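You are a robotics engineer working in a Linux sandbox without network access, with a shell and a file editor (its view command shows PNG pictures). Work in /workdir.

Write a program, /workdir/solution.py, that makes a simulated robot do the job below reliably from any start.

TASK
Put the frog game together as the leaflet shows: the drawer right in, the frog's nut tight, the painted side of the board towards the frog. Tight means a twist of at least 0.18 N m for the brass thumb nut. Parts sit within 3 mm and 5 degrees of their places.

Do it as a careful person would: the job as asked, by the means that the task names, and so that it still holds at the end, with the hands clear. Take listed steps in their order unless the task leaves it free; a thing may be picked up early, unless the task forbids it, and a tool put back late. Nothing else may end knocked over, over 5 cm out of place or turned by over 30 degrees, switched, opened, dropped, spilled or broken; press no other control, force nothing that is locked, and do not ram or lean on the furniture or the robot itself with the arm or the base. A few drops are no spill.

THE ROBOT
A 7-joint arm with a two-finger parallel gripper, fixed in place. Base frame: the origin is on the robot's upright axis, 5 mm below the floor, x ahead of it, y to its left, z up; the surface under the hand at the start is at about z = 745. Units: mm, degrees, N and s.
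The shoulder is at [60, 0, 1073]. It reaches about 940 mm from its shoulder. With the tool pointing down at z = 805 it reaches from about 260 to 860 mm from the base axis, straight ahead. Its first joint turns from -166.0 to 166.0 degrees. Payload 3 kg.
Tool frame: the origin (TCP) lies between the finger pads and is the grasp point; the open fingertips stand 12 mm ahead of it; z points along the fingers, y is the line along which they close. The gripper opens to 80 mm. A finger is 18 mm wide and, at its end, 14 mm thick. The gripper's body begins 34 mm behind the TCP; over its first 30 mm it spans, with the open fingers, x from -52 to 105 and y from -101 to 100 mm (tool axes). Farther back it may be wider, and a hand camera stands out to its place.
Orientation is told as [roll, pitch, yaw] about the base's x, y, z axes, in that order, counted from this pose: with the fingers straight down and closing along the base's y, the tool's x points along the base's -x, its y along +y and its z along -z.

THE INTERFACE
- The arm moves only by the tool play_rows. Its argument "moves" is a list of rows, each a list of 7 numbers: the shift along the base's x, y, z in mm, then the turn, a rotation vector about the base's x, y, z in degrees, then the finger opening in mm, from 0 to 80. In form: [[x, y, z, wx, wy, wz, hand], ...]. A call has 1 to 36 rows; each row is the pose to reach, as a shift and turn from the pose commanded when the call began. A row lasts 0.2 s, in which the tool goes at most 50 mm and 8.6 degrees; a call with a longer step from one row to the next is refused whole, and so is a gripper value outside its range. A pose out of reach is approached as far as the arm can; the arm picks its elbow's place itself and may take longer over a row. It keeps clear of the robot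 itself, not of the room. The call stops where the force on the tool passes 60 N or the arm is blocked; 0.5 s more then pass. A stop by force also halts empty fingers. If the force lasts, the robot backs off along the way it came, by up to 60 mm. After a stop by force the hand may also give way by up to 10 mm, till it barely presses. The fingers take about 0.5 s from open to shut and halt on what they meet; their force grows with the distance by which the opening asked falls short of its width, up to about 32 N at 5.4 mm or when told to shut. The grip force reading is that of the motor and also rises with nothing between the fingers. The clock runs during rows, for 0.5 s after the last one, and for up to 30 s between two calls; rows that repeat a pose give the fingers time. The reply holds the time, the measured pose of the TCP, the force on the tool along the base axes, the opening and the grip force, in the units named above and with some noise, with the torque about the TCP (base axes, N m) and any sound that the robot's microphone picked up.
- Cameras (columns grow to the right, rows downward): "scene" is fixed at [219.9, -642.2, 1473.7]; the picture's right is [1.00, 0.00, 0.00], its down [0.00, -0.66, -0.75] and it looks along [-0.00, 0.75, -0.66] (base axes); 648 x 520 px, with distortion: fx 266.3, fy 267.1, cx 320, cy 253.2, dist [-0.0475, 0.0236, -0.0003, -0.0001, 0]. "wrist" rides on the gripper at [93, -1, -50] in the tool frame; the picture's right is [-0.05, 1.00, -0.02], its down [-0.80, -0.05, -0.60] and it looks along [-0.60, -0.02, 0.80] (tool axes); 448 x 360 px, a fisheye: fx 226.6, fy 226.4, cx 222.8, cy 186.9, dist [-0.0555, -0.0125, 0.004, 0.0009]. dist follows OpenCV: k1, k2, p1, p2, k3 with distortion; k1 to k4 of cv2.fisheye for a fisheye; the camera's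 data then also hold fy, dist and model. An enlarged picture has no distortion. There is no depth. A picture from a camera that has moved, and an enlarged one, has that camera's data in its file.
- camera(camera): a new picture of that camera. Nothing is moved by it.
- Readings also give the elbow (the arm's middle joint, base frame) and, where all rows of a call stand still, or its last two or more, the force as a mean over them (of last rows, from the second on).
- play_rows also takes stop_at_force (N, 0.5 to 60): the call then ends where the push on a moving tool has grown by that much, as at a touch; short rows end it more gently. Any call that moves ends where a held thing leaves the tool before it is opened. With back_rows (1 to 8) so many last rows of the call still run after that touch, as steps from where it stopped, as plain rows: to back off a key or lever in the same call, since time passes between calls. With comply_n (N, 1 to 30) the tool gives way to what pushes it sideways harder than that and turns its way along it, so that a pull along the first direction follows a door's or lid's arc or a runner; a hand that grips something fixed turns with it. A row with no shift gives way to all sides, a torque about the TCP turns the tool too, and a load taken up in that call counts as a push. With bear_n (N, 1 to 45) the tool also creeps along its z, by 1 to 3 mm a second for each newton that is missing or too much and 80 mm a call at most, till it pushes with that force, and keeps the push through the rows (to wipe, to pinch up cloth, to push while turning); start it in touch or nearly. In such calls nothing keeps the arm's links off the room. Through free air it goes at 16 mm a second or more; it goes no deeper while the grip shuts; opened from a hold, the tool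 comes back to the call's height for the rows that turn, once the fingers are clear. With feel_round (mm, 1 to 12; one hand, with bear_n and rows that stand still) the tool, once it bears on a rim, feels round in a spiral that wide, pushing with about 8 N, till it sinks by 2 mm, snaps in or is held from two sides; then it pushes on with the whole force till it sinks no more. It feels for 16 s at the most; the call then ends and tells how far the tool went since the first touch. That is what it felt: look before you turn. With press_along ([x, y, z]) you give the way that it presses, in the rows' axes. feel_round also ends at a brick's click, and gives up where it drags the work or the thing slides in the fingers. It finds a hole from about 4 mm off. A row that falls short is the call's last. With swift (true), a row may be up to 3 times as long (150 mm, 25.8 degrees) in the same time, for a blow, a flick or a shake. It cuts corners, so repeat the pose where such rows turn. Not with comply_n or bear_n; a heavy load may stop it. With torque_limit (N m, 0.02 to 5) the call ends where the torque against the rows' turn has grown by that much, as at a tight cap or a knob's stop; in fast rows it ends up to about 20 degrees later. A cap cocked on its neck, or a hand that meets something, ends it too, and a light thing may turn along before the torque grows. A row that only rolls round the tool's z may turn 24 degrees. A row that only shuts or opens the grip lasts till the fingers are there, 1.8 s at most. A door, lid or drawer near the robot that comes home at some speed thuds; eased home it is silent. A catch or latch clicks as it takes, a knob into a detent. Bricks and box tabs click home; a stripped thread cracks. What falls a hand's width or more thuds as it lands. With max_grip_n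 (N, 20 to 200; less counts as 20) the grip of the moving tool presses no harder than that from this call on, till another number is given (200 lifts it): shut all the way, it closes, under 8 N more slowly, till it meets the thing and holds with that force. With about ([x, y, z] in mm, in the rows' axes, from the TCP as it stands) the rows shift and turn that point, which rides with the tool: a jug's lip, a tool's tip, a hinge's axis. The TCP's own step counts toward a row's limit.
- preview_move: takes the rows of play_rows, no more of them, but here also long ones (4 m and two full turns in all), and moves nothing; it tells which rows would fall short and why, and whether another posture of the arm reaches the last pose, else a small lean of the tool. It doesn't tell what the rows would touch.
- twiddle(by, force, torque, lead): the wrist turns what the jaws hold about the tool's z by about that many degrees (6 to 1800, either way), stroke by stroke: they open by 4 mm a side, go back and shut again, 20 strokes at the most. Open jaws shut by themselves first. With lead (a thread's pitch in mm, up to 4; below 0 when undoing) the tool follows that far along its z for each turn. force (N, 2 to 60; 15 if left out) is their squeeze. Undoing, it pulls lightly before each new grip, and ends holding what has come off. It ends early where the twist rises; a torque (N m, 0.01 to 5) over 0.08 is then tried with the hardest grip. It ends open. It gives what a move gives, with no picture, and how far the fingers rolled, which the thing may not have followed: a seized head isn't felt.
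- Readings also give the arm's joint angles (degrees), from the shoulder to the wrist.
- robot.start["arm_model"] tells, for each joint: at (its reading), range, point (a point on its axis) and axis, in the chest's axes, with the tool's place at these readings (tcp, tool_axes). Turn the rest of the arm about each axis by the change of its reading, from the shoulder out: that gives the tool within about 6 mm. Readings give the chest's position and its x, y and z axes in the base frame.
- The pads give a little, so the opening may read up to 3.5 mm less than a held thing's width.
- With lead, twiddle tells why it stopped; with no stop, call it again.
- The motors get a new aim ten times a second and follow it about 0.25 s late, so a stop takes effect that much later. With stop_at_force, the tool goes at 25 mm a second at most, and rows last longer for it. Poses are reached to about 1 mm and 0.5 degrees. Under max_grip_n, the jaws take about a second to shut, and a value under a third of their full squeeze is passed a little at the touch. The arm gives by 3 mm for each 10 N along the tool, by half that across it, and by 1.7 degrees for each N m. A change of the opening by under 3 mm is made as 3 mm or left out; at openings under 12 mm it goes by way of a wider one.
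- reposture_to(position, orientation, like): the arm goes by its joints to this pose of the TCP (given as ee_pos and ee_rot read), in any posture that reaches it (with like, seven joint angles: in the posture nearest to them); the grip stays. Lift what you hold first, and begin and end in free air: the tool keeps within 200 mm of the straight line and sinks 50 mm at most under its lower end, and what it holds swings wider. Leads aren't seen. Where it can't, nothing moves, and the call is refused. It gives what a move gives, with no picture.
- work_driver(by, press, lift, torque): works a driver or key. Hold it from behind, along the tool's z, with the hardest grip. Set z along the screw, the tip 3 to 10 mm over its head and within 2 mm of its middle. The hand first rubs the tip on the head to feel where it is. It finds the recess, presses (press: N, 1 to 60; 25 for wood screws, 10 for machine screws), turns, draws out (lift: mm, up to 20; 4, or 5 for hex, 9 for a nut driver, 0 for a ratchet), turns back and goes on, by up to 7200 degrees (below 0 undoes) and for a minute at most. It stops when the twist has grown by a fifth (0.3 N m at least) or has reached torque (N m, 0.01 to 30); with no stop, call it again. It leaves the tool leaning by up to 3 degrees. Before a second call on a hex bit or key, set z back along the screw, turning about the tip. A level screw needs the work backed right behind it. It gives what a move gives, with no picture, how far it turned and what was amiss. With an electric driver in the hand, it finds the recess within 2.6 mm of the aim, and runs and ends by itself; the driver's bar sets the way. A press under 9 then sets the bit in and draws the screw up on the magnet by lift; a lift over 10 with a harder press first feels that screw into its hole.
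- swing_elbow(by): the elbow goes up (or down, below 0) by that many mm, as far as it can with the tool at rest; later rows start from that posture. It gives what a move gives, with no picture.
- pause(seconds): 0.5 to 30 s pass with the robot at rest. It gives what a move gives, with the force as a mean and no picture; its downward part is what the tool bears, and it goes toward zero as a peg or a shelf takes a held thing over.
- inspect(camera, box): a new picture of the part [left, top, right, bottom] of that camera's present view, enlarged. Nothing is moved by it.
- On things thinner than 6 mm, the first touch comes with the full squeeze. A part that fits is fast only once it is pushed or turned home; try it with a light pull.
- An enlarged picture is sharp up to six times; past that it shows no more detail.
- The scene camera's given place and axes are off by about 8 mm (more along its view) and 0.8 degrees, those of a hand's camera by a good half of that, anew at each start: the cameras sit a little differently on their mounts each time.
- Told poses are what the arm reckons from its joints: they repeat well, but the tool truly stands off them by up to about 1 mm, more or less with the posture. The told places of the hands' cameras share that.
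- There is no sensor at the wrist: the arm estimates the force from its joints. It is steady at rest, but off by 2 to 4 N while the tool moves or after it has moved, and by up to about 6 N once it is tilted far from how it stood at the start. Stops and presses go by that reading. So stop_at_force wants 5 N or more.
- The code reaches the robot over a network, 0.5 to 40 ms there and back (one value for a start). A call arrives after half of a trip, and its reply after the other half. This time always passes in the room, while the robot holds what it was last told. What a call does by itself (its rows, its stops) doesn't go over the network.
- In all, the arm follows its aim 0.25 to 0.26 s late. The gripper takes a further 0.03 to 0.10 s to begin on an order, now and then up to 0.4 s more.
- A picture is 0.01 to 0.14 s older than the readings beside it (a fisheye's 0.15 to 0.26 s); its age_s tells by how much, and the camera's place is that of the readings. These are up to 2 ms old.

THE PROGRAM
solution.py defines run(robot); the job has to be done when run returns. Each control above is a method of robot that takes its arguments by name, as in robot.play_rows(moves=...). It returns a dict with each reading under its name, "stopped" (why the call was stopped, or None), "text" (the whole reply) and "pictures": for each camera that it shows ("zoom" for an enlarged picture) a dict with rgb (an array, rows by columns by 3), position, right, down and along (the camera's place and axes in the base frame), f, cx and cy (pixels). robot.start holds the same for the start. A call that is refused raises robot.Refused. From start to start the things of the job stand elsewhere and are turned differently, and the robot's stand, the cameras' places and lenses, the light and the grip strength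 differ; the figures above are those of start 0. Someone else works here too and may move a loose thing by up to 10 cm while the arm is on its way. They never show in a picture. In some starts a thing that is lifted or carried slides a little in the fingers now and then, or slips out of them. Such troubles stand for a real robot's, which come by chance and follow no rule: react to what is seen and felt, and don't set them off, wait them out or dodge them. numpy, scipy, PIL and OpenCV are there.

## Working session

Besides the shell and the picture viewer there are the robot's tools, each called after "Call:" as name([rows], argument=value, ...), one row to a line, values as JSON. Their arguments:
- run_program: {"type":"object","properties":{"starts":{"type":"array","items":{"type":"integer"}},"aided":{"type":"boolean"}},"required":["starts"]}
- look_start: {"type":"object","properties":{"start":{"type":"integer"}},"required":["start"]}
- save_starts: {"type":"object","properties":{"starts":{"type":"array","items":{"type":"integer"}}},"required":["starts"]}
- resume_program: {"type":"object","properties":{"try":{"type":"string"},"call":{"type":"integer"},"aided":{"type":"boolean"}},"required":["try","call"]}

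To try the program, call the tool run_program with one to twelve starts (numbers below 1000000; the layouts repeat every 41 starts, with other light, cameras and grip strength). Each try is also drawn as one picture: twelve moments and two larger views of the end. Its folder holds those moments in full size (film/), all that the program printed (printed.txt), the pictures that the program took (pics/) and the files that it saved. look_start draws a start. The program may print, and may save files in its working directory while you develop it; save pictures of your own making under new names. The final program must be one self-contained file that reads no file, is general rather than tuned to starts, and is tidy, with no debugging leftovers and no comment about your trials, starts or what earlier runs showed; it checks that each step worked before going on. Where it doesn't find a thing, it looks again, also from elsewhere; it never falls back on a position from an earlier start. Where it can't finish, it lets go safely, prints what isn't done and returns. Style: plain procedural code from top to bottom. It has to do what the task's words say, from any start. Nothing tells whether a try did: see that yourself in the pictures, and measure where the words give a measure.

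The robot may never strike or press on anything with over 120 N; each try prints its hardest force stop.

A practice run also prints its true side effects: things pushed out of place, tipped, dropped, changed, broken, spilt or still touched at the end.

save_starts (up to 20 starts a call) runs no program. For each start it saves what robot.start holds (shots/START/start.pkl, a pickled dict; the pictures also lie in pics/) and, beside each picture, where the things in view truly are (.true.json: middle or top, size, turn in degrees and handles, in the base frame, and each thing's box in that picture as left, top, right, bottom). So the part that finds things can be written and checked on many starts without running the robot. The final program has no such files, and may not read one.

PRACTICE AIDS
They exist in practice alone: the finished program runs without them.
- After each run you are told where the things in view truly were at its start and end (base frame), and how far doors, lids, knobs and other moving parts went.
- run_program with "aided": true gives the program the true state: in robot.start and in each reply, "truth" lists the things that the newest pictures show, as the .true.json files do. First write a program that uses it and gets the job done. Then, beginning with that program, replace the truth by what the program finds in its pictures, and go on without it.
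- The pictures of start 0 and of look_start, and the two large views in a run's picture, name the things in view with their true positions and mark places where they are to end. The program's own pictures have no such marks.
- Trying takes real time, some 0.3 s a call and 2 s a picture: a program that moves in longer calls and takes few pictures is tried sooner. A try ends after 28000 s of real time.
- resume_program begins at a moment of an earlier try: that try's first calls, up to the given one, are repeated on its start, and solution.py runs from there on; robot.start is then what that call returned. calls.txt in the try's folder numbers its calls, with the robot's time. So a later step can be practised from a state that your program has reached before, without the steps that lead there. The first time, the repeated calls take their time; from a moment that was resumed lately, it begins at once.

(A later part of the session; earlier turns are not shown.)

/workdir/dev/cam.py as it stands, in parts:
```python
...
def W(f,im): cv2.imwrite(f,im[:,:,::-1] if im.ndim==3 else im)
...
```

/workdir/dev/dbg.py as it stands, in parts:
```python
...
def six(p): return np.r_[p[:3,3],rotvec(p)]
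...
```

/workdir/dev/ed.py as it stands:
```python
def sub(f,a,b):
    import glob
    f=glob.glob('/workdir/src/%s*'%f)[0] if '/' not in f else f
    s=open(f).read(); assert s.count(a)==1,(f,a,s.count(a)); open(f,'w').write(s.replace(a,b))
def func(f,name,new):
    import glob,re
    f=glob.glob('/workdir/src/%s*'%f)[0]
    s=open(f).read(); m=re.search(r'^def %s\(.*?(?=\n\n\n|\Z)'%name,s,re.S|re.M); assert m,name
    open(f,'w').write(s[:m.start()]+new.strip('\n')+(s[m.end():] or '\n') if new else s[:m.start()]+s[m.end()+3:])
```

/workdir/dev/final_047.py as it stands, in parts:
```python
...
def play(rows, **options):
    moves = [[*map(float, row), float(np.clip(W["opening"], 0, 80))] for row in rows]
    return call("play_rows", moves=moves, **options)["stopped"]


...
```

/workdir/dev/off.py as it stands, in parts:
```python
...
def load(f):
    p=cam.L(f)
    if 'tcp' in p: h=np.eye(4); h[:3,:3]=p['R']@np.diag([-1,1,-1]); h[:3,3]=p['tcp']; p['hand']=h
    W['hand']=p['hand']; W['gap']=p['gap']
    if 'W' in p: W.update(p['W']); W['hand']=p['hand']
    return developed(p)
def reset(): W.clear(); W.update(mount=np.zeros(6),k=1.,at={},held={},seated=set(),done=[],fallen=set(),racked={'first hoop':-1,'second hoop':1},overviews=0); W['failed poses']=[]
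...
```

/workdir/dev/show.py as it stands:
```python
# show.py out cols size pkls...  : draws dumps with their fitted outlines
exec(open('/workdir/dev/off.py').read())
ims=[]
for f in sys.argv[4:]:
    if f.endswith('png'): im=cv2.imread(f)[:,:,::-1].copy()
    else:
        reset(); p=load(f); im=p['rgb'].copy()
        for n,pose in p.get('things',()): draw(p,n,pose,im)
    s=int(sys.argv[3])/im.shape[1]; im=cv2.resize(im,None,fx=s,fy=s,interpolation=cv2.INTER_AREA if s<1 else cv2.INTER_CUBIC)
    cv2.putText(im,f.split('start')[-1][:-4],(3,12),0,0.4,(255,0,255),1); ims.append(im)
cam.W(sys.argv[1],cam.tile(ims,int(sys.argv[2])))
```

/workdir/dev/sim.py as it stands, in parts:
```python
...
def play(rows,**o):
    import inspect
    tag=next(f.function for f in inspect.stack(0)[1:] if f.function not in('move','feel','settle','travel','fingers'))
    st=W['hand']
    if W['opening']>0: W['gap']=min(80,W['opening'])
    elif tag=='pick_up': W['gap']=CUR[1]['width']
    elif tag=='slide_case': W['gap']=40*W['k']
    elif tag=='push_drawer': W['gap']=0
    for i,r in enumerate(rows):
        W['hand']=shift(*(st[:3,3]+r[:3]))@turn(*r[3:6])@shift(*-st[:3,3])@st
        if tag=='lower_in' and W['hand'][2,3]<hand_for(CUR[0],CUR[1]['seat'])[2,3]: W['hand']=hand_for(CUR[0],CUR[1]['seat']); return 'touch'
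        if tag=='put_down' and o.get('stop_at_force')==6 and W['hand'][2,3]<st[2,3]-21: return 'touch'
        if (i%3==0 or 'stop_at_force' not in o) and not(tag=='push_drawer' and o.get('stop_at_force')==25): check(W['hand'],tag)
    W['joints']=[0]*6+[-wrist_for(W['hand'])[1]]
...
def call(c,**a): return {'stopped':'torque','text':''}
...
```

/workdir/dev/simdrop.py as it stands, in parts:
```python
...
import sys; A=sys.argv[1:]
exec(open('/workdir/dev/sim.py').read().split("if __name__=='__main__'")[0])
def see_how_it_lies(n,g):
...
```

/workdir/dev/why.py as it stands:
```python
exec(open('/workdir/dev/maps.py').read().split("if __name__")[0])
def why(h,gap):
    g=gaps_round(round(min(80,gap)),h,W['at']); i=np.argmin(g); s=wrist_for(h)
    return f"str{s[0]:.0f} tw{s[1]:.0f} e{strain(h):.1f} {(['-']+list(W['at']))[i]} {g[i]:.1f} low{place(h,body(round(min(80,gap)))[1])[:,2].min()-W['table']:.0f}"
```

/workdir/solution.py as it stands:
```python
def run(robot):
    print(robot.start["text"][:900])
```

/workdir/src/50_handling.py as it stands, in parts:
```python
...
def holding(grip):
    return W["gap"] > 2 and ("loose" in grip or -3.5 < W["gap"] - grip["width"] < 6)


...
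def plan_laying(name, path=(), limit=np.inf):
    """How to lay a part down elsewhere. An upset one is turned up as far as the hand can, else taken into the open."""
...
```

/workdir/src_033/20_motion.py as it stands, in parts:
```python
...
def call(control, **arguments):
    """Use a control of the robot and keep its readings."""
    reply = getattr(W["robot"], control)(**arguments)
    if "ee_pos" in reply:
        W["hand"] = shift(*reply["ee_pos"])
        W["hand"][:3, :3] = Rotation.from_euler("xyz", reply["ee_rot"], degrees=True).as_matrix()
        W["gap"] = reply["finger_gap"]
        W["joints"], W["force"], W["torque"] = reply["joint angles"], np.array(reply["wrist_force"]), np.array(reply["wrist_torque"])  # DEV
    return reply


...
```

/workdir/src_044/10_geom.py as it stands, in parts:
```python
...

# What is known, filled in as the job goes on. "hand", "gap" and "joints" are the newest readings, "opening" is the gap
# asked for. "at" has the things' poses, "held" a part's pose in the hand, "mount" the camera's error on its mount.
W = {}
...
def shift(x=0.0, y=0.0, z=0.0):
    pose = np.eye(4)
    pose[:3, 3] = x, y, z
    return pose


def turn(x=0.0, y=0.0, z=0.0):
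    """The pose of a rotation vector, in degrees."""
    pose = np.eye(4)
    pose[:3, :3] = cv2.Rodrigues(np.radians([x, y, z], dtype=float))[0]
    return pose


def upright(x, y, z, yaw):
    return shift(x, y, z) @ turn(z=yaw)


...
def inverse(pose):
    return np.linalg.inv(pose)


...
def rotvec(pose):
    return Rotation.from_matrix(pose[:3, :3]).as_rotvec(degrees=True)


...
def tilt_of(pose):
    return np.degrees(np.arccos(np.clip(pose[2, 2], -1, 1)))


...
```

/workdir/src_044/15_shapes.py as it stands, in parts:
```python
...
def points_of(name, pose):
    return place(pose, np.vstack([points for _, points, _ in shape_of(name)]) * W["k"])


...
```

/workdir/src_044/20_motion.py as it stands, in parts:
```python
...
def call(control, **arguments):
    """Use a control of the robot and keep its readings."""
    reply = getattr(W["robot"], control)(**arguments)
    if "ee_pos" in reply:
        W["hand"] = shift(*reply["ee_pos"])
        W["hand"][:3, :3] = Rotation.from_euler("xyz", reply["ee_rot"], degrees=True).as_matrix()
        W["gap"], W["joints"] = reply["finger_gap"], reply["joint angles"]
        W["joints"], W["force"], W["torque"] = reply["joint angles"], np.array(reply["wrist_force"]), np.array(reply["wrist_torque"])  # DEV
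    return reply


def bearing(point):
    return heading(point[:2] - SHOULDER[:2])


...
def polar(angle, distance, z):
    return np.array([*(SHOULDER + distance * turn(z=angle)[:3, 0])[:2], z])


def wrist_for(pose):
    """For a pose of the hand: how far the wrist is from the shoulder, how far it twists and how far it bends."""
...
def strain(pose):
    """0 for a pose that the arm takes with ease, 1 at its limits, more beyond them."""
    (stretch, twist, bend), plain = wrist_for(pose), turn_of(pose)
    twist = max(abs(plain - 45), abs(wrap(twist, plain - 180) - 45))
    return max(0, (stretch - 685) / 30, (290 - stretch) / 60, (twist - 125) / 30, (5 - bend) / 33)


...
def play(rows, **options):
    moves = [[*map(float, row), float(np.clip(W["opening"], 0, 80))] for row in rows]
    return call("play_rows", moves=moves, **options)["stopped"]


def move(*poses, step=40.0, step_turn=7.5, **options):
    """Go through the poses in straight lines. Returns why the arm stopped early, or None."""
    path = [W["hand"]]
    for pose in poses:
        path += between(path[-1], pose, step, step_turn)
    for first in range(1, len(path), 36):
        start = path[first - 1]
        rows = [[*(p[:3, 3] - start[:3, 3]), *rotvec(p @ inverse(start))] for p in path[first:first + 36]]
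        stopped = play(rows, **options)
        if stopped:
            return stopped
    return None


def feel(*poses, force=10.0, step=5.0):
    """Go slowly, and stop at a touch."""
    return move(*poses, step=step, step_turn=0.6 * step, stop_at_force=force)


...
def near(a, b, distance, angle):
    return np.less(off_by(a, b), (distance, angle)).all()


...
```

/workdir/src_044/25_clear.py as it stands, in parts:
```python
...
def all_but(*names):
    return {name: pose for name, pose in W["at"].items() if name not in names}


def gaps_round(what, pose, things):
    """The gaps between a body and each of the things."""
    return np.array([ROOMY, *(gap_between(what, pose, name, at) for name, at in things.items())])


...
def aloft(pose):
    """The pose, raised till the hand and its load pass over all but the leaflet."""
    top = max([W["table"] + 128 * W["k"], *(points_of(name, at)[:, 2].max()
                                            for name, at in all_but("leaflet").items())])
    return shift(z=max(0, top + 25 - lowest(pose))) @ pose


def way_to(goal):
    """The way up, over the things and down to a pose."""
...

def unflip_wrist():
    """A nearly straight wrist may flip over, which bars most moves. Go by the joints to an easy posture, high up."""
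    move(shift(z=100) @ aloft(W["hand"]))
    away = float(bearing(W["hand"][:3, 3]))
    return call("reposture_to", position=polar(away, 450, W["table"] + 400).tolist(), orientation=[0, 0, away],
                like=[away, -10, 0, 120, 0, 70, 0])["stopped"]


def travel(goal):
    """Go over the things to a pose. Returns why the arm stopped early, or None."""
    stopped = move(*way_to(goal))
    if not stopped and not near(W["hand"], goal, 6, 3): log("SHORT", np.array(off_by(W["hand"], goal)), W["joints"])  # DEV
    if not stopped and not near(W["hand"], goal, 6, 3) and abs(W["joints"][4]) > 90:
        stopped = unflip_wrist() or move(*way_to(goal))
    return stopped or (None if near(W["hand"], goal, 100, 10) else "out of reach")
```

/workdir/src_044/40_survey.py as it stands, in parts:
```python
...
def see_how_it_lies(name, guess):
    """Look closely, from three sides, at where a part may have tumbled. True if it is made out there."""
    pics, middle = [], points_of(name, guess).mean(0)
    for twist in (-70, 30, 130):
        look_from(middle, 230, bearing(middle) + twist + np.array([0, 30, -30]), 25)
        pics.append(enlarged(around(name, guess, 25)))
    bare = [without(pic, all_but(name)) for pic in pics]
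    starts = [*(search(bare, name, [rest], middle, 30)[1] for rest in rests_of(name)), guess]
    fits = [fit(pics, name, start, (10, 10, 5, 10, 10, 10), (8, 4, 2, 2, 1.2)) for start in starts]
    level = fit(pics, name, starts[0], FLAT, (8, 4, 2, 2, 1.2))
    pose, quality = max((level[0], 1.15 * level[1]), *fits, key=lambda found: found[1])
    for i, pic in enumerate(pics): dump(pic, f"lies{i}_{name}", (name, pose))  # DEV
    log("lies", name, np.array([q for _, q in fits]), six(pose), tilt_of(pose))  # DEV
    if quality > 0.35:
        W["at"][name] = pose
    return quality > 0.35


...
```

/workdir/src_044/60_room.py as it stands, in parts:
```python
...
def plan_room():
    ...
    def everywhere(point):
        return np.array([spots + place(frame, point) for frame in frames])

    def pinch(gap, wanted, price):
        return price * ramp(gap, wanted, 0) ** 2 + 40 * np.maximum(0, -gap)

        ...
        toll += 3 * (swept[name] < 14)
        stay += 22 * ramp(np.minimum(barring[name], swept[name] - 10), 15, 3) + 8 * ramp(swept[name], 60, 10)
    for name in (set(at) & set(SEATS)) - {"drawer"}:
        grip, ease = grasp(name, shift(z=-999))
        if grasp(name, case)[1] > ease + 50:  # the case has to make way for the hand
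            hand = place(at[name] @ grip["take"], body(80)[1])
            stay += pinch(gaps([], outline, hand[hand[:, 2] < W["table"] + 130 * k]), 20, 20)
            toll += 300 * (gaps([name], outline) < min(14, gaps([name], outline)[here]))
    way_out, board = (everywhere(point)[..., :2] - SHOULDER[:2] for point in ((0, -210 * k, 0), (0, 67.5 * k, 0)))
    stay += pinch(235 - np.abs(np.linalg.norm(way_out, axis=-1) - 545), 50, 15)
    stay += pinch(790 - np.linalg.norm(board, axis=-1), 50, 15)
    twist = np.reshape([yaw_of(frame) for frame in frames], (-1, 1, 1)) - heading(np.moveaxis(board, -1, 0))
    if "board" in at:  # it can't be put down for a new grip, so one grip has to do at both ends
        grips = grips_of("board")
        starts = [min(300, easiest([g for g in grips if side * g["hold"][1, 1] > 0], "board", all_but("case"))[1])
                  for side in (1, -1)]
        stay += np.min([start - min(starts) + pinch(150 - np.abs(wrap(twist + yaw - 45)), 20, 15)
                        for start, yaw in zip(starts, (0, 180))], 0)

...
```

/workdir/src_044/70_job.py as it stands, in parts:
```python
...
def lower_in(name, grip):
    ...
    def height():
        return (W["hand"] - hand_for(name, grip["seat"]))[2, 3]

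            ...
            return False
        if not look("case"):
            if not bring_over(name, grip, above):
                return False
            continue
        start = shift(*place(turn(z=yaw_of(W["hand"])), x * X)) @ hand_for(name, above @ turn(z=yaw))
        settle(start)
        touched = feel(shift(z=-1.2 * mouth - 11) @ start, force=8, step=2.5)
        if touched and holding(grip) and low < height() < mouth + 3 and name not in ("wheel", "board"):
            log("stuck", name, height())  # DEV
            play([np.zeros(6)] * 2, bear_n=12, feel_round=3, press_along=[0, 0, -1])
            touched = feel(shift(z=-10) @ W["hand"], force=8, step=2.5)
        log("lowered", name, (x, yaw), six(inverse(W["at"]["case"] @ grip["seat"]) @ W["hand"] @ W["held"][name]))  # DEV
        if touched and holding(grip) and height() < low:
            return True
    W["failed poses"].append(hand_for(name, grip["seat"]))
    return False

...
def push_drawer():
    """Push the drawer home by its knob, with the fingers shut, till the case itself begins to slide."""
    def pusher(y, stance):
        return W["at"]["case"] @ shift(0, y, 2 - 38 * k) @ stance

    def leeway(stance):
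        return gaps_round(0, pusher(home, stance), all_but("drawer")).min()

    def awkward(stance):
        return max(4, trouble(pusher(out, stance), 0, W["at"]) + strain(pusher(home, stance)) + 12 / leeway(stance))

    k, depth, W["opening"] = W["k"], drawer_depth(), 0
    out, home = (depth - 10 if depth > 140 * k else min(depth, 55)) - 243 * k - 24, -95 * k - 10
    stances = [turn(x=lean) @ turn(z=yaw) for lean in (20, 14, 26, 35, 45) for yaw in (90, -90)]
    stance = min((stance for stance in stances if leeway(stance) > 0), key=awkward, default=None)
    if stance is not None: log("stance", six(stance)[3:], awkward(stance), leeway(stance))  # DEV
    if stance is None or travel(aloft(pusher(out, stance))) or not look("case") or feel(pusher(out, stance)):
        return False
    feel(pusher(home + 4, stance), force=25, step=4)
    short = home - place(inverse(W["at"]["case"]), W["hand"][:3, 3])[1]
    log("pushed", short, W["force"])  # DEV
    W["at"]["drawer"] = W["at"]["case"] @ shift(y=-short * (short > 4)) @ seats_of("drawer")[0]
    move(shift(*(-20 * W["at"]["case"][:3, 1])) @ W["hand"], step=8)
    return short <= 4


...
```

```bash
cd /workdir && cp dev/final_047.py solution.py; echo; for f in $(grep -l "left the tool" runs/0*/log.txt); do grep -q DROP $f && continue; echo "== $f"; grep -E "left the tool|AMISS|\] lies" $f | grep -A2 "left the tool" | grep -v "^--" | sed -E 's/play_rows//; s/the held thing left the tool/LEFT/; s/\[[ 0-9.]{20,}\] \[/[/; s/ +/ /g; s/; the commanded[^[]*//' | cut -c1-120; done
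```

```text
== runs/021_start9/log.txt
[67] stopped in row 5: LEFT[] [484.9 443. 917.6] [-1.2 -0.9 1.2] gap 0.00 j -2.70 -30.20
[73] AMISS drawer
[189] AMISS drawer
[254] stopped in row 4: LEFT[] [258. 571.8 925.2] [-1.8 -2.1 0.2] gap 0.00 j 77.90 -39.70
[254] AMISS drawer
[333] stopped in row 7: LEFT[] [569.2 19.6 811.5] [-1.8 -1. 1. ] gap 0.00 j 136.20 -81.50
[333] AMISS frog
== runs/022_start23/log.txt
[471] stopped in row 5: LEFT[] [718.7 178.6 947.6] [1.5 1.1 0.1] gap 0.00 j 20.50 -28.80
[471] AMISS first hoop
[492] AMISS first hoop
== runs/022_start25/log.txt
[59] stopped in row 33: LEFT[] [563.9 385.8 828.3] [-0.4 0.3 1.8] gap 0.00 j 28.80 -35.20
[59] slid stopped in row 33: LEFT[-0.4 0.3 1.8] [-0.06 -0.09 -0.14]
[65] AMISS drawer
[96] AMISS drawer
== runs/022_start27/log.txt
[134] stopped in row 10: LEFT['heard: thud'] [644.6 136.8 919.6] [ 0. 1.7 -0.8] gap 0.00 j -0.90 -39.50
[134] AMISS frog
[165] lies frog [533.77 65.6 761. -23.7 137.74 -79.67] 117.90
== runs/026_start31/log.txt
[170] stopped in row 8: LEFT['heard: thud'] [682.6 0.3 912.8] [-0.4 -0.3 0.4] gap 0.00 j -17.00 -72.10
[170] AMISS nut
[201] lies nut [0.89 0.38 0.08 0.89] [709.95 -13.46 757.56 87.98 21.56 22.64] 89.80
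== runs/026_start32/log.txt
[267] stopped in row 14: LEFT['heard: thud'] [494.9 343.5 909.5] [ 0.8 -2. 0.9] gap 0.00 j 5.40 -52.40
[267] AMISS nut
[297] lies nut [0.36 0.97 0.83 0.37] [510.8 321.72 741.15 0.12 -0.08 35.54] 0.14
== runs/026_start33/log.txt
[69] stopped in row 1: LEFT[] [324.8 472.2 790.9] [0.7 2.4 1. ] gap 0.00 j 5.30 6.70
[69] AMISS drawer
[112] AMISS drawer
== runs/026_start34/log.txt
[191] stopped in row 7: LEFT[] [646.1 -74.6 780. ] [ 1. 0.3 -0.8] gap 0.00 j -39.20 -62.20
[191] AMISS nut
[222] lies nut [0.42 0.96 0.82 0.35] [648.01 -79.19 732.83 0.24 -0.05 -0.95] 0.25
== runs/028_start41/log.txt
[192] stopped in row 4: LEFT[] [627.2 269.6 929.6] [ 1.3 -0.6 -0.7] gap 0.00 j 119.90 -148.10
[192] AMISS nut
[223] lies nut [0. 0. 0. 0.] [ 683.14 -149.51 744.36 0. 0. 44. ] 0.00
== runs/028_start43/log.txt
[186] stopped in row 7: LEFT['heard: thud'] [756.5 58.3 907.2] [-0.6 -0.8 1. ] gap 0.00 j 28.30 -114.10
[186] AMISS nut
[217] lies nut [0.92 0.8 0.34 0.37] [767.05 27.33 736.46 0. -0. -8.05] 0.00
== runs/028_start45/log.txt
[160] stopped in row 8: LEFT['heard: thud'] [632.2 402.1 904. ] [-0.8 -0.5 -0.6] gap 0.00 j -9.30 -74.60
[160] AMISS nut
[191] lies nut [0.99 0.82 0.46 0.36] [799.59 449.37 737.98 0. -0. 60.6 ] 0.00
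== runs/028_start51/log.txt
[66] stopped in row 7: LEFT[] [508.4 298. 822.2] [-1.2 1.3 0.6] gap 0.00 j 27.60 -103.30
[66] AMISS drawer
[97] lies frog [ 512.42 284.21 748.1 0. 0. -128.44] 0.00
== runs/029_start54/log.txt
[83] stopped in row 7: LEFT[] [189. 665.8 807.5] [ 0. -1.9 -1.5] gap 0.00 j -1.00 31.00
[83] AMISS drawer
== runs/029_start55/log.txt
[142] stopped in row 8: LEFT['heard: thud'] [496.8 232. 939.8] [-0.9 -1.4 -0.4] gap 0.00 j 31.40 -27.10
[142] AMISS frog
[173] lies frog [601.82 165.82 766.05 -93.78 72.89 -24.16] 117.25
== runs/029_start57/log.txt
[119] stopped in row 4: LEFT[] [ 503.5 -458.8 921.8] [-1.5 0. 0.7] gap 0.00 j 20.10 12.40
[119] AMISS frog
[150] lies frog [ 548.31 -435.83 746.79 -0. 0. 50.71] 0.00
[164] stopped in row 7: LEFT[] [ 558.7 -446.6 820.7] [-2. 1.1 4.3] gap 0.00 j 28.70 13.60
[164] AMISS frog
[194] lies frog [ 536.37 -412.6 746.8 0. 0. 55.84] 0.00
== runs/029_start63/log.txt
[164] stopped in row 4: LEFT['heard: thud'] [646.6 -65. 910. ] [0. 1.1 2.6] gap 0.00 j 0.60 -80.10
[164] AMISS nut
[195] lies nut [0.97 0.83 0.38 0.35] [646.09 -65.8 737.71 -0. -0. 37.35] 0.00
== runs/031_start55/log.txt
[550] stopped in row 3: LEFT[] [707.4 329.3 967. ] [ 3. -0.6 0.2] gap 0.00 j 10.50 55.80
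[550] AMISS board
== runs/035_start71/log.txt
[83] stopped in row 4: LEFT[] [-272.3 616.1 905.7] [ 0.3 1.7 -0.4] gap 0.00 j 39.30 -88.20
[83] AMISS drawer
[314] AMISS wheel
[480] stopped in row 3: LEFT[] [406.1 680.6 978.8] [0.4 1.2 2.1] gap 0.00 j 37.00 -70.40
[480] AMISS board
== runs/035_start76/log.txt
[84] stopped in row 11: LEFT[] [376.7 547. 925. ] [-1.2 1.2 1. ] gap 0.00 j 8.90 -38.70
[84] AMISS drawer
[383] stopped in row 8: LEFT['heard: thud'] [626.2 255.3 936.9] [0.3 0.8 0.5] gap 0.00 j 16.50 -43.50
[383] AMISS second hoop
[413] lies second hoop [537.82 185.65 740.33 66.73 73.36 73.34] 90.10
[485] stopped in row 1: LEFT[] [575.9 76.9 796.7] [1. 0.3 0.2] gap 0.00 j 15.70 -129.10
[485] AMISS second hoop
[516] lies second hoop [553.7 115.47 742.03 89.55 24.77 24.53] 91.96
[611] stopped in row 5: LEFT['heard: thud'] [572.2 96.7 936.7] [-0.1 -0.1 0.2] gap 0.00 j 10.30 65.70
[611] AMISS second hoop
[642] lies second hoop [823.97 166.41 761.66 94.84 -73.94 -72.47] 107.39
== runs/035_start78/log.txt
[453] stopped in row 1: LEFT[] [735.7 207.6 876.9] [-0.3 0.7 -1. ] gap 0.00 j 14.90 58.50
[453] AMISS board
== runs/037_start86/log.txt
[395] stopped in row 3: LEFT[] [658.2 452.8 976.2] [-1.6 0. -2.2] gap 0.00 j 26.70 -81.90
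[395] AMISS board
== runs/037_start88/log.txt
[163] stopped in row 10: LEFT['heard: thud'] [754.5 64. 911.4] [-0.6 -0.5 -0.7] gap 0.00 j -11.40 -91.10
[163] AMISS nut
[194] lies nut [0.44 0.43 0.88 0.88] [763.63 82.51 752.31 5.17 122.86 125.88] 88.59
== runs/037_start91/log.txt
[66] stopped in row 35: LEFT['heard: thud'] [476.2 552.4 918. ] [-0.7 0.7 -0.3] gap 0.00 j 22.50 58.50
[66] AMISS drawer
[130] AMISS drawer
== runs/040_start86/log.txt
[219] stopped in row 21: LEFT[] [569.7 252.2 802.4] [-1.2 -0.1 -0.1] gap 0.00 j -32.60 -92.90
[219] AMISS nut
[250] lies nut [0.39 0.35 0.88 0.87] [564.5 258.07 749.96 80.33 47.6 49.99] 89.44
== runs/041_start102/log.txt
[170] stopped in row 16: LEFT['heard: thud'] [517.6 273. 921.2] [-2.1 -0.6 -0.4] gap 0.00 j 1.70 -54.40
[170] AMISS nut
[201] lies nut [0.87 0.72 0.36 0.47] [533.41 247.83 738.8 0. 0. 50.79] 0.00
[214] stopped in row 7: LEFT[] [538.5 243.9 785. ] [-0.7 2.9 -0.4] gap 0.00 j 1.30 36.30
[214] AMISS nut
[244] lies nut [0.86 0.72 0.37 0.87] [532.46 246.77 738.81 0. -0. 60.45] 0.00
== runs/041_start105/log.txt
[157] stopped in row 4: LEFT[] [568.1 161.3 919.1] [-0.3 2. 1.6] gap 0.00 j -2.10 8.40
[157] AMISS frog
[188] lies frog [604.22 107.48 767.13 12.32 98.74 136.31] 71.86
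[200] stopped in row 7: LEFT[] [615.4 151.3 803.3] [0. 2. 0.4] gap 0.00 j 1.40 -51.40
[200] AMISS frog
[231] lies frog [605.78 118.71 742.14 -0. 0. 179.02] 0.00
== runs/041_start106/log.txt
[63] stopped in row 7: LEFT[] [300.2 563.2 790.4] [ 1.2 -0.7 -1.3] gap 0.00 j 20.10 -11.50
[63] AMISS drawer
[102] stopped in row 22: LEFT[] [351.5 549.2 799.1] [ 0.9 -1. -0.4] gap 0.00 j 22.50 30.20
[102] AMISS drawer
== runs/042_start107/log.txt
[378] stopped in row 5: LEFT['heard: thud'] [692.2 220.3 964.2] [ 0.2 -0.5 -0.9] gap 0.00 j 19.30 -99.30
[378] AMISS second hoop
[409] lies second hoop [715.16 197.01 756.72 91.27 -53.01 -75.14] 94.95
[622] stopped in row 22: LEFT[] [656. 65. 826.3] [-0.1 1.4 -0.6] gap 0.00 j 55.40 59.40
[622] AMISS second hoop
[653] lies second hoop [655.99 78.06 741.95 0. 0. 30.86] 0.00
== runs/043_start112/log.txt
[436] stopped in row 18: LEFT['heard: thud'] [ 29.3 712.7 939.9] [-0.7 -0.1 -2.5] gap 0.20 j 34.10 -56.60
[436] AMISS second hoop
[467] lies second hoop [ 26.16 764.04 744.16 82.21 43.4 42.94] 90.07
[509] stopped in row 17: LEFT['heard: thud'] [147.9 545.9 937. ] [-1.7 0.5 -2.5] gap 0.00 j 45.50 -21.40
[509] AMISS second hoop
[540] lies second hoop [ 14.47 528.53 744.17 72.03 64.76 64.22] 90.09
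[638] stopped in row 28: LEFT['heard: thud'] [136. 485.9 937.7] [ 1.8 0.7 -1.4] gap 0.00 j 11.00 -63.70
[638] AMISS second hoop
[668] lies second hoop [ 78.59 457.57 744.63 60.56 82.14 81.29] 90.51
== runs/043_start116/log.txt
[236] stopped in row 7: LEFT[] [646.6 -73.2 780.9] [0.5 0.3 0.7] gap 0.00 j -7.90 -49.10
[236] AMISS nut
[267] lies nut [0.99 0.85 0.58 0.58] [646.28 -73.59 732.84 0. -0. 51.64] 0.00
== runs/043_start118/log.txt
[310] stopped in row 7: LEFT[] [342.2 672.3 789.6] [ 0.4 -0.1 -1. ] gap 28.60 j 14.90 -83.90
[310] AMISS wheel
== runs/043_start119/log.txt
[126] stopped in row 6: LEFT['heard: thud'] [621.8 130.6 917. ] [-0.2 -1. -0.1] gap 0.00 j 15.30 -57.20
[126] AMISS frog
[157] lies frog [669.82 161.45 755.61 82.49 -22.47 -41.67] 83.11
== runs/044_start123/log.txt
[315] stopped in row 12: LEFT['heard: thud'] [409.7 383.8 926. ] [ 0.3 0.4 -1.1] gap 0.00 j 31.50 -18.50
[315] AMISS wheel
[446] stopped in row 6: LEFT['heard: thud'] [652.1 106.2 948.7] [ 1. -0.8 0.6] gap 0.00 j 24.50 -27.40
[446] AMISS second hoop
[477] lies second hoop [ 811.05 -117.3 746.86 86.63 -28.1 -29.3 ] 89.76
== runs/044_start130/log.txt
[191] stopped in row 5: LEFT['heard: thud'] [772.5 239.6 910.2] [ 0.7 -0.4 0.9] gap 0.00 j 3.00 -97.70
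[191] AMISS nut
[222] lies nut [0.95 0.84 0.59 0.54] [775.42 230.94 734.84 0. -0. 45.4 ] 0.00
== runs/048_start155/log.txt
[146] stopped in row 8: LEFT['heard: thud'] [544.8 348.1 934.8] [ 1.9 -0.2 1.5] gap 0.00 j 16.50 -36.80
[146] AMISS frog
[177] lies frog [762.04 499.4 801.13 24.95 158.18 -14.58] 158.19
```

```bash
cd /workdir && grep -h -A3 "\] stuck" runs/0[2-4]*/log.txt | grep -E "stuck|lowered" | sed -E 's/ +/ /g' | cut -c1-90 | awk '/stuck/{printf "%s -> ", $0; getline; print}' | awk '{print}' | tail -50; echo; grep -h "lowered.*hoop" runs/0[2-4]*/log.txt | wc -l; grep -H "SHORT" runs/04*/log.txt | sed -E 's/ +/ /g' | cut -c1-170 | head -20
```

```text
[210] stuck nut 10.44 -> [212] lowered nut (0, 0) [-1.48 0.07 6.44 0.09 0.06 -0.18]
[226] stuck frog 5.72 -> [228] lowered frog (0, 0) [ 0.08 -0.3 -0.12 0.62 0.69 -0.08]
[199] stuck nut 8.12 -> [201] lowered nut (0, 0) [-1.7 -2.69 2.9 0.65 -0.48 0.22]
[167] stuck frog 15.22 -> [169] lowered frog (0, 0) [-0.12 -0.71 -0.35 0.6 0.18 -0.06]
[603] stuck first hoop 9.88 -> [605] lowered first hoop (0, 0) [-0.26 -1.41 -0.22 0.24 -0.22 -1.85]
[303] stuck frog 12.45 -> [305] lowered frog (0, 0) [ 1.17 -1.99 0.56 0.78 1.08 -0.04]
[680] stuck first hoop 8.56 -> [682] lowered first hoop (0, 0) [-0.66 -0.37 0.36 -0.02 -0.16 2.17]
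[583] stuck first hoop 8.62 -> [585] lowered first hoop (0, 0) [ 3.25 0.27 0.11 -0.43 0.54 0.26]
[369] stuck first hoop 8.28 -> [371] lowered first hoop (0, 0) [ 0.31 -0.32 -0.02 0.11 0.05 -0.88]
[184] stuck nut 9.29 -> [186] lowered nut (0, 0) [-3.66 2.81 9.19 -0.36 0.35 -0.45]
[351] stuck second hoop 8.01 -> [353] lowered second hoop (0, 0) [ 0.81 -0.3 0.11 0.2 -0.1 -1.5 ]
[213] stuck nut 10.00 -> [215] lowered nut (0, 0) [0.74 0.95 5.2 0.33 0.06 0.08]
[434] stuck first hoop 11.78 -> [436] lowered first hoop (0, 0) [-1.55 0.07 1.19 -0.33 0.31 3.55]
[424] stuck second hoop 7.68 -> [426] lowered second hoop (0, 0) [-0.07 -0.25 0.17 0.63 0.16 0.83]
[423] stuck second hoop 9.11 -> [425] lowered second hoop (0, 0) [ 3.54 2.16 0.41 0.03 -0.05 -0.33]
[164] stuck frog 12.12 -> [166] lowered frog (0, 0) [-3.32 4.02 -0.38 -0.48 -0.02 -0.75]
[318] stuck frog 14.25 -> [320] lowered frog (0, 0) [ 0.59 -1.5 0.17 0.92 0.02 -1.48]
[422] stuck first hoop 8.73 -> [424] lowered first hoop (0, 0) [-1.71 -3.6 0.61 0.61 -0.05 -0.28]
[382] stuck second hoop 8.09 -> [384] lowered second hoop (0, 0) [ 0.39 -0.89 -0.31 0.39 -0.39 -2.33]
[179] stuck nut 10.21 -> [181] lowered nut (0, 0) [ 1.8 4.89 4.31 -0.48 0.63 -0.08]
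[357] stuck second hoop 12.30 -> [359] lowered second hoop (0, 0) [-5.05 0.71 11.8 -0.49 -0.11 -2.56]
[369] stuck second hoop 11.64 -> [371] lowered second hoop (0, 0) [ 0.1 -2.49 0.14 0.07 0.41 -4.16]
[374] stuck second hoop 8.32 -> [376] lowered second hoop (0, 0) [ 0.01 -1.28 0.32 0.36 0.04 2.14]
[396] stuck first hoop 9.13 -> [398] lowered first hoop (0, 0) [-0.3 -0.2 0.13 -0.39 0.08 1.17]
[165] stuck frog 14.45 -> [167] lowered frog (0, 0) [ 0.06 0.41 -0.02 0.57 0.51 -0.56]
[344] stuck second hoop 8.81 -> [346] lowered second hoop (0, 0) [ 0.2 -0.49 0.31 0.05 0.13 -1.15]
[445] stuck first hoop 9.08 -> [447] lowered first hoop (0, 0) [-0.51 -1.4 0.28 0.36 0.01 1.25]
[440] stuck first hoop 8.85 -> [442] lowered first hoop (0, 0) [ 0.63 -4.26 0.25 -0.17 0.2 1.07]
[339] stuck first hoop 9.54 -> [341] lowered first hoop (0, 0) [-0.23 -0.37 0.24 0.37 -0.15 -2.22]
[380] stuck second hoop 7.40 -> [382] lowered second hoop (0, 0) [ 1.76 0.79 -0.59 -0.59 0.14 2.63]
[183] stuck frog 14.47 -> [185] lowered frog (0, 0) [-0.22 -0.82 0. 2.2 0.12 -0.21]
[148] stuck frog 13.95 -> [150] lowered frog (0, 0) [-5.21 -1.99 -1.12 0.13 0.16 1.7 ]
[377] stuck second hoop 7.85 -> [379] lowered second hoop (0, 0) [ 2.36 -1.73 -0.04 1. 0.18 -1.03]
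[418] stuck first hoop 9.00 -> [420] lowered first hoop (0, 0) [-0.9 1.86 -0.1 0.14 0.07 2.31]
[355] stuck first hoop 8.31 -> [357] lowered first hoop (0, 0) [ 0.3 -0.02 0.21 -0.02 0.26 1.72]
[354] stuck first hoop 8.45 -> [356] lowered first hoop (0, 0) [-0.19 -0.45 0.25 -0.03 -0.23 -1.46]
[388] stuck second hoop 8.62 -> [390] lowered second hoop (0, 0) [ 0.43 -0.18 0.72 0.12 -0.21 -1.25]
[535] stuck second hoop 9.14 -> [537] lowered second hoop (0, 0) [-0.03 -0.24 -0.15 0.76 0.03 1.5 ]
[180] stuck nut 10.20 -> [182] lowered nut (0, 0) [ 0.94 1.73 4.3 -0.25 0.07 -0.26]
[331] stuck first hoop 8.75 -> [333] lowered first hoop (0, 0) [-0.36 -1.17 0.74 -0.39 0.02 -1.17]
[368] stuck second hoop 8.48 -> [370] lowered second hoop (0, 0) [-0.43 -0.34 0.59 0.22 0.07 -1.94]
[136] stuck frog 15.20 -> [138] lowered frog (0, 0) [-0.14 -1.51 0.16 0.23 0.32 -1.48]
[341] stuck first hoop 9.14 -> [343] lowered first hoop (0, 0) [-2.64 0.13 0.05 -0.29 0.22 1.84]
[350] stuck first hoop 8.36 -> [352] lowered first hoop (0, 0) [ 0.68 -0.8 -0.04 -0.47 0.1 2.21]
[406] stuck first hoop 9.55 -> [408] lowered first hoop (0, 0) [-0.79 -1.26 -0.35 -0.41 0.22 2.9 ]
[456] stuck second hoop 8.28 -> [458] lowered second hoop (0, 0) [ 1.56 0.11 0.08 0.43 0.35 -1.55]

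237
runs/041_start107/log.txt:[105] SHORT [474.75 240.53 913.69 -10.88 23.58 48.74] (np.float64(52.2307443478296), np.float64(37.5795693387989)) (np.float64(487.6051039886669
runs/041_start107/log.txt:[110] SHORT [643.03 85.39 910.19 0. -0. 59.89] (np.float64(223.34680357525414), np.float64(15.307928210549527)) (np.float64(503.19716276763864),
runs/041_start107/log.txt:[122] SHORT [512.8 160.6 914.7 2.2 -11.58 53.71] (np.float64(23.36696516084056), np.float64(0.7004715585125856)) (np.float64(357.1876612035587),
runs/041_start107/log.txt:[123] SHORT [ 669.54 75.93 1144.99 -5.91 18.57 34.95] (np.float64(306.9304428174934), np.float64(36.73580459775992)) (np.float64(659.85357776631
runs/041_start107/log.txt:[126] SHORT [ 536.69 387.4 1144.99 -11.26 16.91 66.63] (np.float64(332.6222390214352), np.float64(34.2376037659554)) (np.float64(659.85357776631
runs/041_start107/log.txt:[129] SHORT [ 258.96 581.14 1144.99 -16.6 14.11 98.26] (np.float64(543.6381658583717), np.float64(54.55892124362391)) (np.float64(659.8535777663
runs/041_start107/log.txt:[132] SHORT [ 243.3 693.01 1144.99 17.67 13.39 -104.6 ] (np.float64(637.9401331747022), np.float64(161.38982312509884)) (np.float64(613.98875329
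runs/041_start107/log.txt:[135] SHORT [ 582.69 490.58 1144.99 23. 8.89 -136.12] (np.float64(402.87343297368574), np.float64(164.72392158955492)) (np.float64(613.988753299
runs/041_start107/log.txt:[138] SHORT [ 763.23 139.05 1144.99 28.29 2.55 -167.46] (np.float64(333.72152406086894), np.float64(130.7066219744355)) (np.float64(613.98875329
runs/041_start107/log.txt:[141] SHORT [645.92 86.31 911.86 6.33 -10.86 60.2 ] (np.float64(151.8344923575459), np.float64(7.267155859811236)) (np.float64(482.7175285768439
runs/041_start107/log.txt:[151] SHORT [562.7 132.9 917.95 2.11 -16.64 60.06] (np.float64(22.99148114914743), np.float64(0.8963372768378666)) (np.float64(385.2013936563645
runs/041_start107/log.txt:[152] SHORT [ 600.75 -59.29 1144.99 5.47 18.65 -32.4 ] (np.float64(310.3697510878038), np.float64(99.05478314467253)) (np.float64(598.9537212191
runs/041_start107/log.txt:[155] SHORT [ 550. 236.28 1144.99 0.12 19.18 -0.71] (np.float64(255.55092316063536), np.float64(70.6285507745847)) (np.float64(598.9537212191406
runs/041_start107/log.txt:[158] SHORT [ 350.34 460.04 1144.99 -5.24 18.7 30.99] (np.float64(448.5840903497008), np.float64(46.68617532321538)) (np.float64(598.95372121914
runs/041_start107/log.txt:[161] SHORT [ 435.69 538.17 1144.99 24.82 6.95 -146.92] (np.float64(470.7106186781103), np.float64(148.4974545349001)) (np.float64(565.502471980
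runs/041_start107/log.txt:[164] SHORT [ 663.79 257.31 1144.99 -29.87 0.19 176.79] (np.float64(267.3144573551224), np.float64(115.33240701599794)) (np.float64(565.50247198
runs/041_start107/log.txt:[167] SHORT [ 708.39 -101.75 1144.99 -24.59 7.22 145.52] (np.float64(357.4830663400649), np.float64(85.09548489254772)) (np.float64(565.50247198
runs/041_start107/log.txt:[170] SHORT [645.77 86.32 912.92 12.65 -21.72 59.53] (np.float64(94.08642620107385), np.float64(13.411151978508716)) (np.float64(471.42082133824
runs/041_start107/log.txt:[180] SHORT [618.9 102.2 917.43 7.7 -23.18 60.75] (np.float64(54.16602446788829), np.float64(0.8408186698041749)) (np.float64(433.64050160639164
runs/041_start107/log.txt:[181] SHORT [ 633.35 1.67 1144.99 -0.22 19.18 1.28] (np.float64(290.92446929986096), np.float64(73.21002219700549)) (np.float64(632.039720669587
```

```bash
cd /workdir && grep -c SHORT runs/04[348]*/log.txt | grep -v ":0"; grep -h "stance" runs/0[34]*/log.txt | awk '{print $(NF-1)}' | sort -n | uniq -c | tail -12 | tr '\n' ';'; cat > /tmp/t.py <<'E'
exec(open('/workdir/dev/off.py').read())
reset(); load('runs/048_start147/052_step_drawer.pkl'); k=W['k']
for face in (0,30,60,90,120,150,180):
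  row=[]
  for r in (300,320,340,360,380,400,420,700,730,760,780):
    wo=upright(*polar(60,r,W['table']+69*k),60-90+face)   # frame at way_out
    case=wo@shift(y=210*k)
    out=55-243*k-24
    row.append(min(max(strain(shift(z=z)@case@shift(0,out,2-38*k)@turn(x=lean)@turn(z=yaw)) for z in (0,130)) for lean in (20,14) for yaw in (90,-90)))
  print(face,np.array(row))
E
python3 /tmp/t.py; R=runs/048_start155; python3 dev/show.py /tmp/a.png 3 400 $R/177_lies?_frog.pkl
```

```text
      2 4.32;      1 4.35;      1 4.40;      1 4.44;      1 4.49;      1 4.79;      1 5.09;      1 5.18;      1 5.28;      1 5.32;      1 5.44;      1 5.84;0 [2.08 1.75 1.42 1.08 0.75 0.59 0.52 0.   0.   0.   0.  ]
30 [1.91 1.58 1.25 0.92 0.6  0.55 0.5  0.   0.   0.   0.  ]
60 [1.5  1.17 0.83 0.57 0.57 0.   0.   0.   0.   0.   0.  ]
90 [0.96 0.64 0.31 0.   0.   0.   0.   0.   0.   0.   0.51]
120 [0.43 0.11 0.   0.   0.   0.   0.   0.   0.   0.64 1.3 ]
150 [0.06 0.   0.   0.   0.   0.   0.   0.   0.24 1.23 1.89]
180 [0.   0.   0.   0.   0.   0.   0.   0.   0.45 1.45 2.11]
```

View /tmp/a.png

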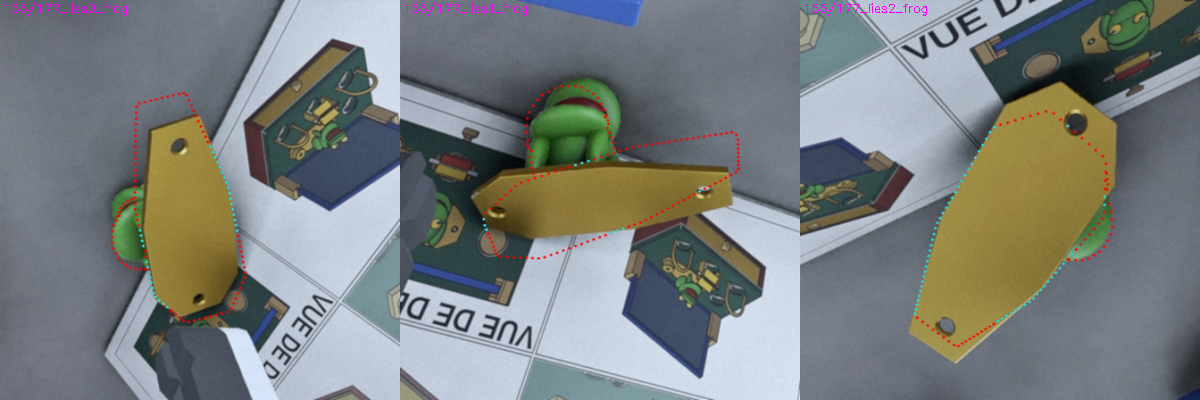

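```bash
cd /workdir && cp -r src src_047 && cat > /tmp/e.py <<'E'
exec(open('/workdir/dev/ed.py').read())
sub('20','''    return call("play_rows", moves=moves, **options)["stopped"]
''','''    reply = call("play_rows", moves=moves, **options)
    W["fell short"] = "out of reach" in reply["text"]
    return reply["stopped"]
''')
sub('20','''        if stopped:
            return stopped
''','''        if stopped or W["fell short"]:
            return stopped
''')
func('25','unflip_wrist','''def unwind():
    """A flipped wrist or a swung-out elbow bars most moves. Go by the joints to an easy posture, high up."""
    move(shift(z=100) @ aloft(W["hand"]))
    away = float(bearing(W["hand"][:3, 3]))
    return call("reposture_to", position=polar(away, 450, W["table"] + 400).tolist(), orientation=[0, 0, away],
                like=[away, -10, 0, 120, 0, 70, 0])["stopped"]''')
sub('25','''    if not stopped and not near(W["hand"], goal, 6, 3) and abs(W["joints"][4]) > 90:
        stopped = unflip_wrist() or move(*way_to(goal))''','''    if not stopped and not near(W["hand"], goal, 6, 3):
        stopped = unwind() or move(*way_to(goal))''')
sub('20','''        W["gap"], W["joints"] = reply["finger_gap"], reply["joint angles"]
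''','''        W["gap"] = reply["finger_gap"]
''')
sub('10','''# What is known, filled in as the job goes on. "hand", "gap" and "joints" are the newest readings, "opening" is the gap
# asked for. "at" has the things' poses, "held" a part's pose in the hand, "mount" the camera's error on its mount.''','''# What is known, filled in as the job goes on. "hand" and "gap" are the newest readings, "opening" is the gap asked
# for. "at" has the things' poses, "held" a part's pose in the hand, "mount" the camera's error on its mount.''')
sub('60','''    way_out, board = (everywhere(point)[..., :2] - SHOULDER[:2] for point in ((0, -210 * k, 0), (0, 67.5 * k, 0)))
    stay += pinch(235 - np.abs(np.linalg.norm(way_out, axis=-1) - 545), 50, 15)
''','''    knob, wrist, board = (everywhere(y * Y)[..., :2] - SHOULDER[:2] for y in (-210 * k, -210 * k - 50, 67.5 * k))
    far_off = np.maximum(np.abs(np.linalg.norm(knob, axis=-1) - 545), np.abs(np.linalg.norm(wrist, axis=-1) - 562))
    stay += pinch(235 - far_off, 50, 15)  # the drawer has to be pushed from within reach
''')
sub('70','''    feel(pusher(home + 4, stance), force=25, step=4)
''','''    if not near(W["hand"], pusher(out, stance), 4, 3):
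        W["failed poses"].append(pusher(out, stance))
        unwind()
        return False
    feel(pusher(home + 4, stance), force=25, step=4)
''')
sub('70','''        if touched and holding(grip) and low < height() < mouth + 3 and name not in ("wheel", "board"):
''','''        firm = name not in ("wheel", "board") and near(inverse(W["held"][name]), grip["hold"], 12, 6)
        if touched and holding(grip) and firm and low < height() < mouth + 3:
''')
E
python3 /tmp/e.py; cat dev/reglies.py; grep -n "joints" src/*.py | grep -v DEV
```

```text
exec(open('/workdir/dev/off.py').read())
fs=sorted(glob.glob('/workdir/runs/02[6-9]*/*lies0*.pkl'))
seen=set(); part=int(sys.argv[1]); n=0
for f in fs:
    reset(); pics=[load(f.replace('lies0',f'lies{i}')) for i in range(3)]
    name,old=pics[0]['things'][0]; key=(f.split('/')[3],name,*np.round(old[:2,3]/25))
    if key in seen: continue
    seen.add(key); n+=1
    if n%2!=part: continue
    middle=points_of(name,old).mean(0)
    bare=[without(p,all_but(name)) for p in pics]
    starts=[search(bare,name,[r],middle,30)[1] for r in rests_of(name)]
    a=max((fit(pics,name,s,(10,10,1,3,3,10),(8,4,2,2,1.2)) for s in starts),key=lambda x:x[1])
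    b=max((fit(pics,name,s,(10,10,5,10,10,10),(12,8,4,2,2,1.2)) for s in starts),key=lambda x:x[1])
    c=max((fit(pics,name,s,(10,10,5,10,10,10),(8,4,2,2,1.2)) for s in starts),key=lambda x:x[1])
    l=fit(pics,name,starts[0],FLAT,(8,4,2,2,1.2))
    d=lambda u:np.linalg.norm(points_of(name,u[0]).mean(0)-points_of(name,a[0]).mean(0))
    print(f[14:].replace('lies0_',''),f'level {l[1]:.2f} | {a[1]:.2f} t{tilt_of(a[0]):.0f} | {b[1]:.2f} t{tilt_of(b[0]):.0f} d{d(b):.0f} | {c[1]:.2f} t{tilt_of(c[0]):.0f} d{d(c):.0f}',flush=True)
src/20_motion.py:100:    """Go to a pose close by, and take out what the joints' friction leaves of the way."""
src/25_clear.py:79:    """A flipped wrist or a swung-out elbow bars most moves. Go by the joints to an easy posture, high up."""
```

```bash
cd /workdir && cat > /tmp/e.py <<'E'
exec(open('/workdir/dev/ed.py').read())
sub('25','''    if not stopped and not near(W["hand"], goal, 6, 3):
        stopped = unwind()''','''    if not stopped and not near(W["hand"], goal, 6, 3) and wrist_for(goal)[0] < 710:
        stopped = unwind()''')
sub('70','''        firm = name not in ("wheel", "board") and near(inverse(W["held"][name]), grip["hold"], 12, 6)
        if touched and holding(grip) and firm and low < height() < mouth + 3:
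''','''        firmly_held = name not in ("wheel", "board") and abs(rotvec(W["held"][name] @ grip["hold"])[2]) < 6
        if touched and holding(grip) and firmly_held and low < height() < mouth + 3:
''')
E
python3 /tmp/e.py; cat > /tmp/t.py <<'E'
exec(open('/workdir/dev/off.py').read())
for f in ['runs/048_start155/177_lies0_frog.pkl','runs/048_start155/234_lies0_frog.pkl','runs/048_start155/292_lies0_frog.pkl','runs/048_start155/187_lies0_frog.pkl']:
    reset(); pics=[load(f.replace('lies0',f'lies{i}')) for i in range(3)]
    name,pose=pics[0]['things'][0]
    for rnd in range(2):
        t=time.time()
        middle=shift(*points_of(name,pose).mean(0))
        starts=[middle@turn(*(22*s*a))@inverse(middle)@pose for a in (X,Y,Z) for s in SIDES]
        fits=[fit(pics,name,s,(10,10,10,10,10,10),(14,8,4,2,2,1.2)) for s in starts]
        pose,q=max(fits,key=lambda x:x[1])
        print(f[-20:],np.array([x[1] for x in fits]),six(pose),round(tilt_of(pose)),round(time.time()-t,1))
E
python3 /tmp/t.py
```

```text
5/177_lies0_frog.pkl [0.91 0.92 0.93 0.92 0.92 0.93] [ 770.8   497.73  798.39  -22.86 -176.24   16.13] 170 1.6
5/177_lies0_frog.pkl [0.91 0.91 0.92 0.91 0.91 0.91] [ 770.8   497.73  798.39  -22.85 -176.23   16.13] 170 1.6
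5/234_lies0_frog.pkl [0.08 0.11 0.12 0.2  0.18 0.24] [ 794.08  493.95  777.2     8.26 -110.1     8.11] 110 1.7
5/234_lies0_frog.pkl [0.07 0.12 0.18 0.12 0.17 0.16] [ 781.13  495.93  794.02   -9.24 -137.72   13.71] 137 1.7
5/292_lies0_frog.pkl [0.88 0.88 0.88 0.87 0.88 0.88] [ 770.69  497.69  798.25  -22.88 -176.23   16.07] 170 1.6
5/292_lies0_frog.pkl [0.87 0.87 0.88 0.87 0.87 0.88] [ 770.68  497.69  798.25  -22.88 -176.23   16.1 ] 170 1.6
5/187_lies0_frog.pkl [0.27 0.2  0.22 0.24 0.23 0.09] [626.59 347.41 766.55  56.86 -21.78 -59.94] 58 1.6
5/187_lies0_frog.pkl [0.26 0.25 0.25 0.24 0.26 0.12] [626.45 346.8  766.82  58.1  -22.57 -59.57] 59 1.7
```

```bash
cd /workdir && cat > /tmp/e.py <<'E'
exec(open('/workdir/dev/ed.py').read())
sub('40','''    pose, quality = max((level[0], 1.15 * level[1]), *fits, key=lambda found: found[1])
''','''    propped = fit(pics, name, max(fits, key=lambda found: found[1])[0], [10] * 6, (14, 14, 8, 4, 2, 2, 1.2))
    pose, quality = max((level[0], 1.15 * level[1]), (propped[0], 0.7 * propped[1]), *fits, key=lambda found: found[1])
''')
sub('/workdir/dev/sim.py',"    st=W['hand']\n","    st=W['hand']; W['fell short']=False\n")
E
python3 /tmp/e.py; ls runs/048_start155/*step*; cat > /tmp/t.py <<'E'
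import sys; sys.argv=['x']
__name__='x'
exec(open('/workdir/dev/sim.py').read())
f='runs/048_start155/177_lies0_frog.pkl'
reset(); pics=[load(f.replace('lies0',f'lies{i}')) for i in range(3)]
name,pose=pics[0]['things'][0]
pose,q=fit(pics,name,pose,[10]*6,(14,14,8,4,2,2,1.2)); print(q)
W['at']['frog']=pose
t=time.time(); plan=plan_laying('frog'); print(time.time()-t)
if plan: print(six(plan[0]['take']),plan[0]['width'],plan[0]['price'],six(plan[1]),tilt_of(plan[1]), six(pose@plan[0]['take']))
print(gaps_round('frog',pose,all_but('frog')),list(all_but('frog')))
E
python3 /tmp/t.py
```

```text
runs/048_start155/052_step_drawer.pkl
runs/048_start155/132_step_frog.pkl
runs/048_start155/187_step_frog.pkl
runs/048_start155/244_step_frog.pkl
0.9230769230769231
2.8424131870269775
[ 59.46   0.28   1.92 165.     3.67  39.95] 34.404888585224995 90.55977717044999 [ 312.46  682.56  798.39  -22.85 -176.23   16.13] 169.51162029703409 [713.29 512.85 796.68 -38.64   5.02 160.96]
[20.   20.    8.43 20.   20.   20.   20.   20.   20.   20.   20.  ] ['case', 'leaflet', 'drawer', 'board', 'groove', 'drilled', 'first hoop', 'second hoop', 'wheel', 'nut']
```

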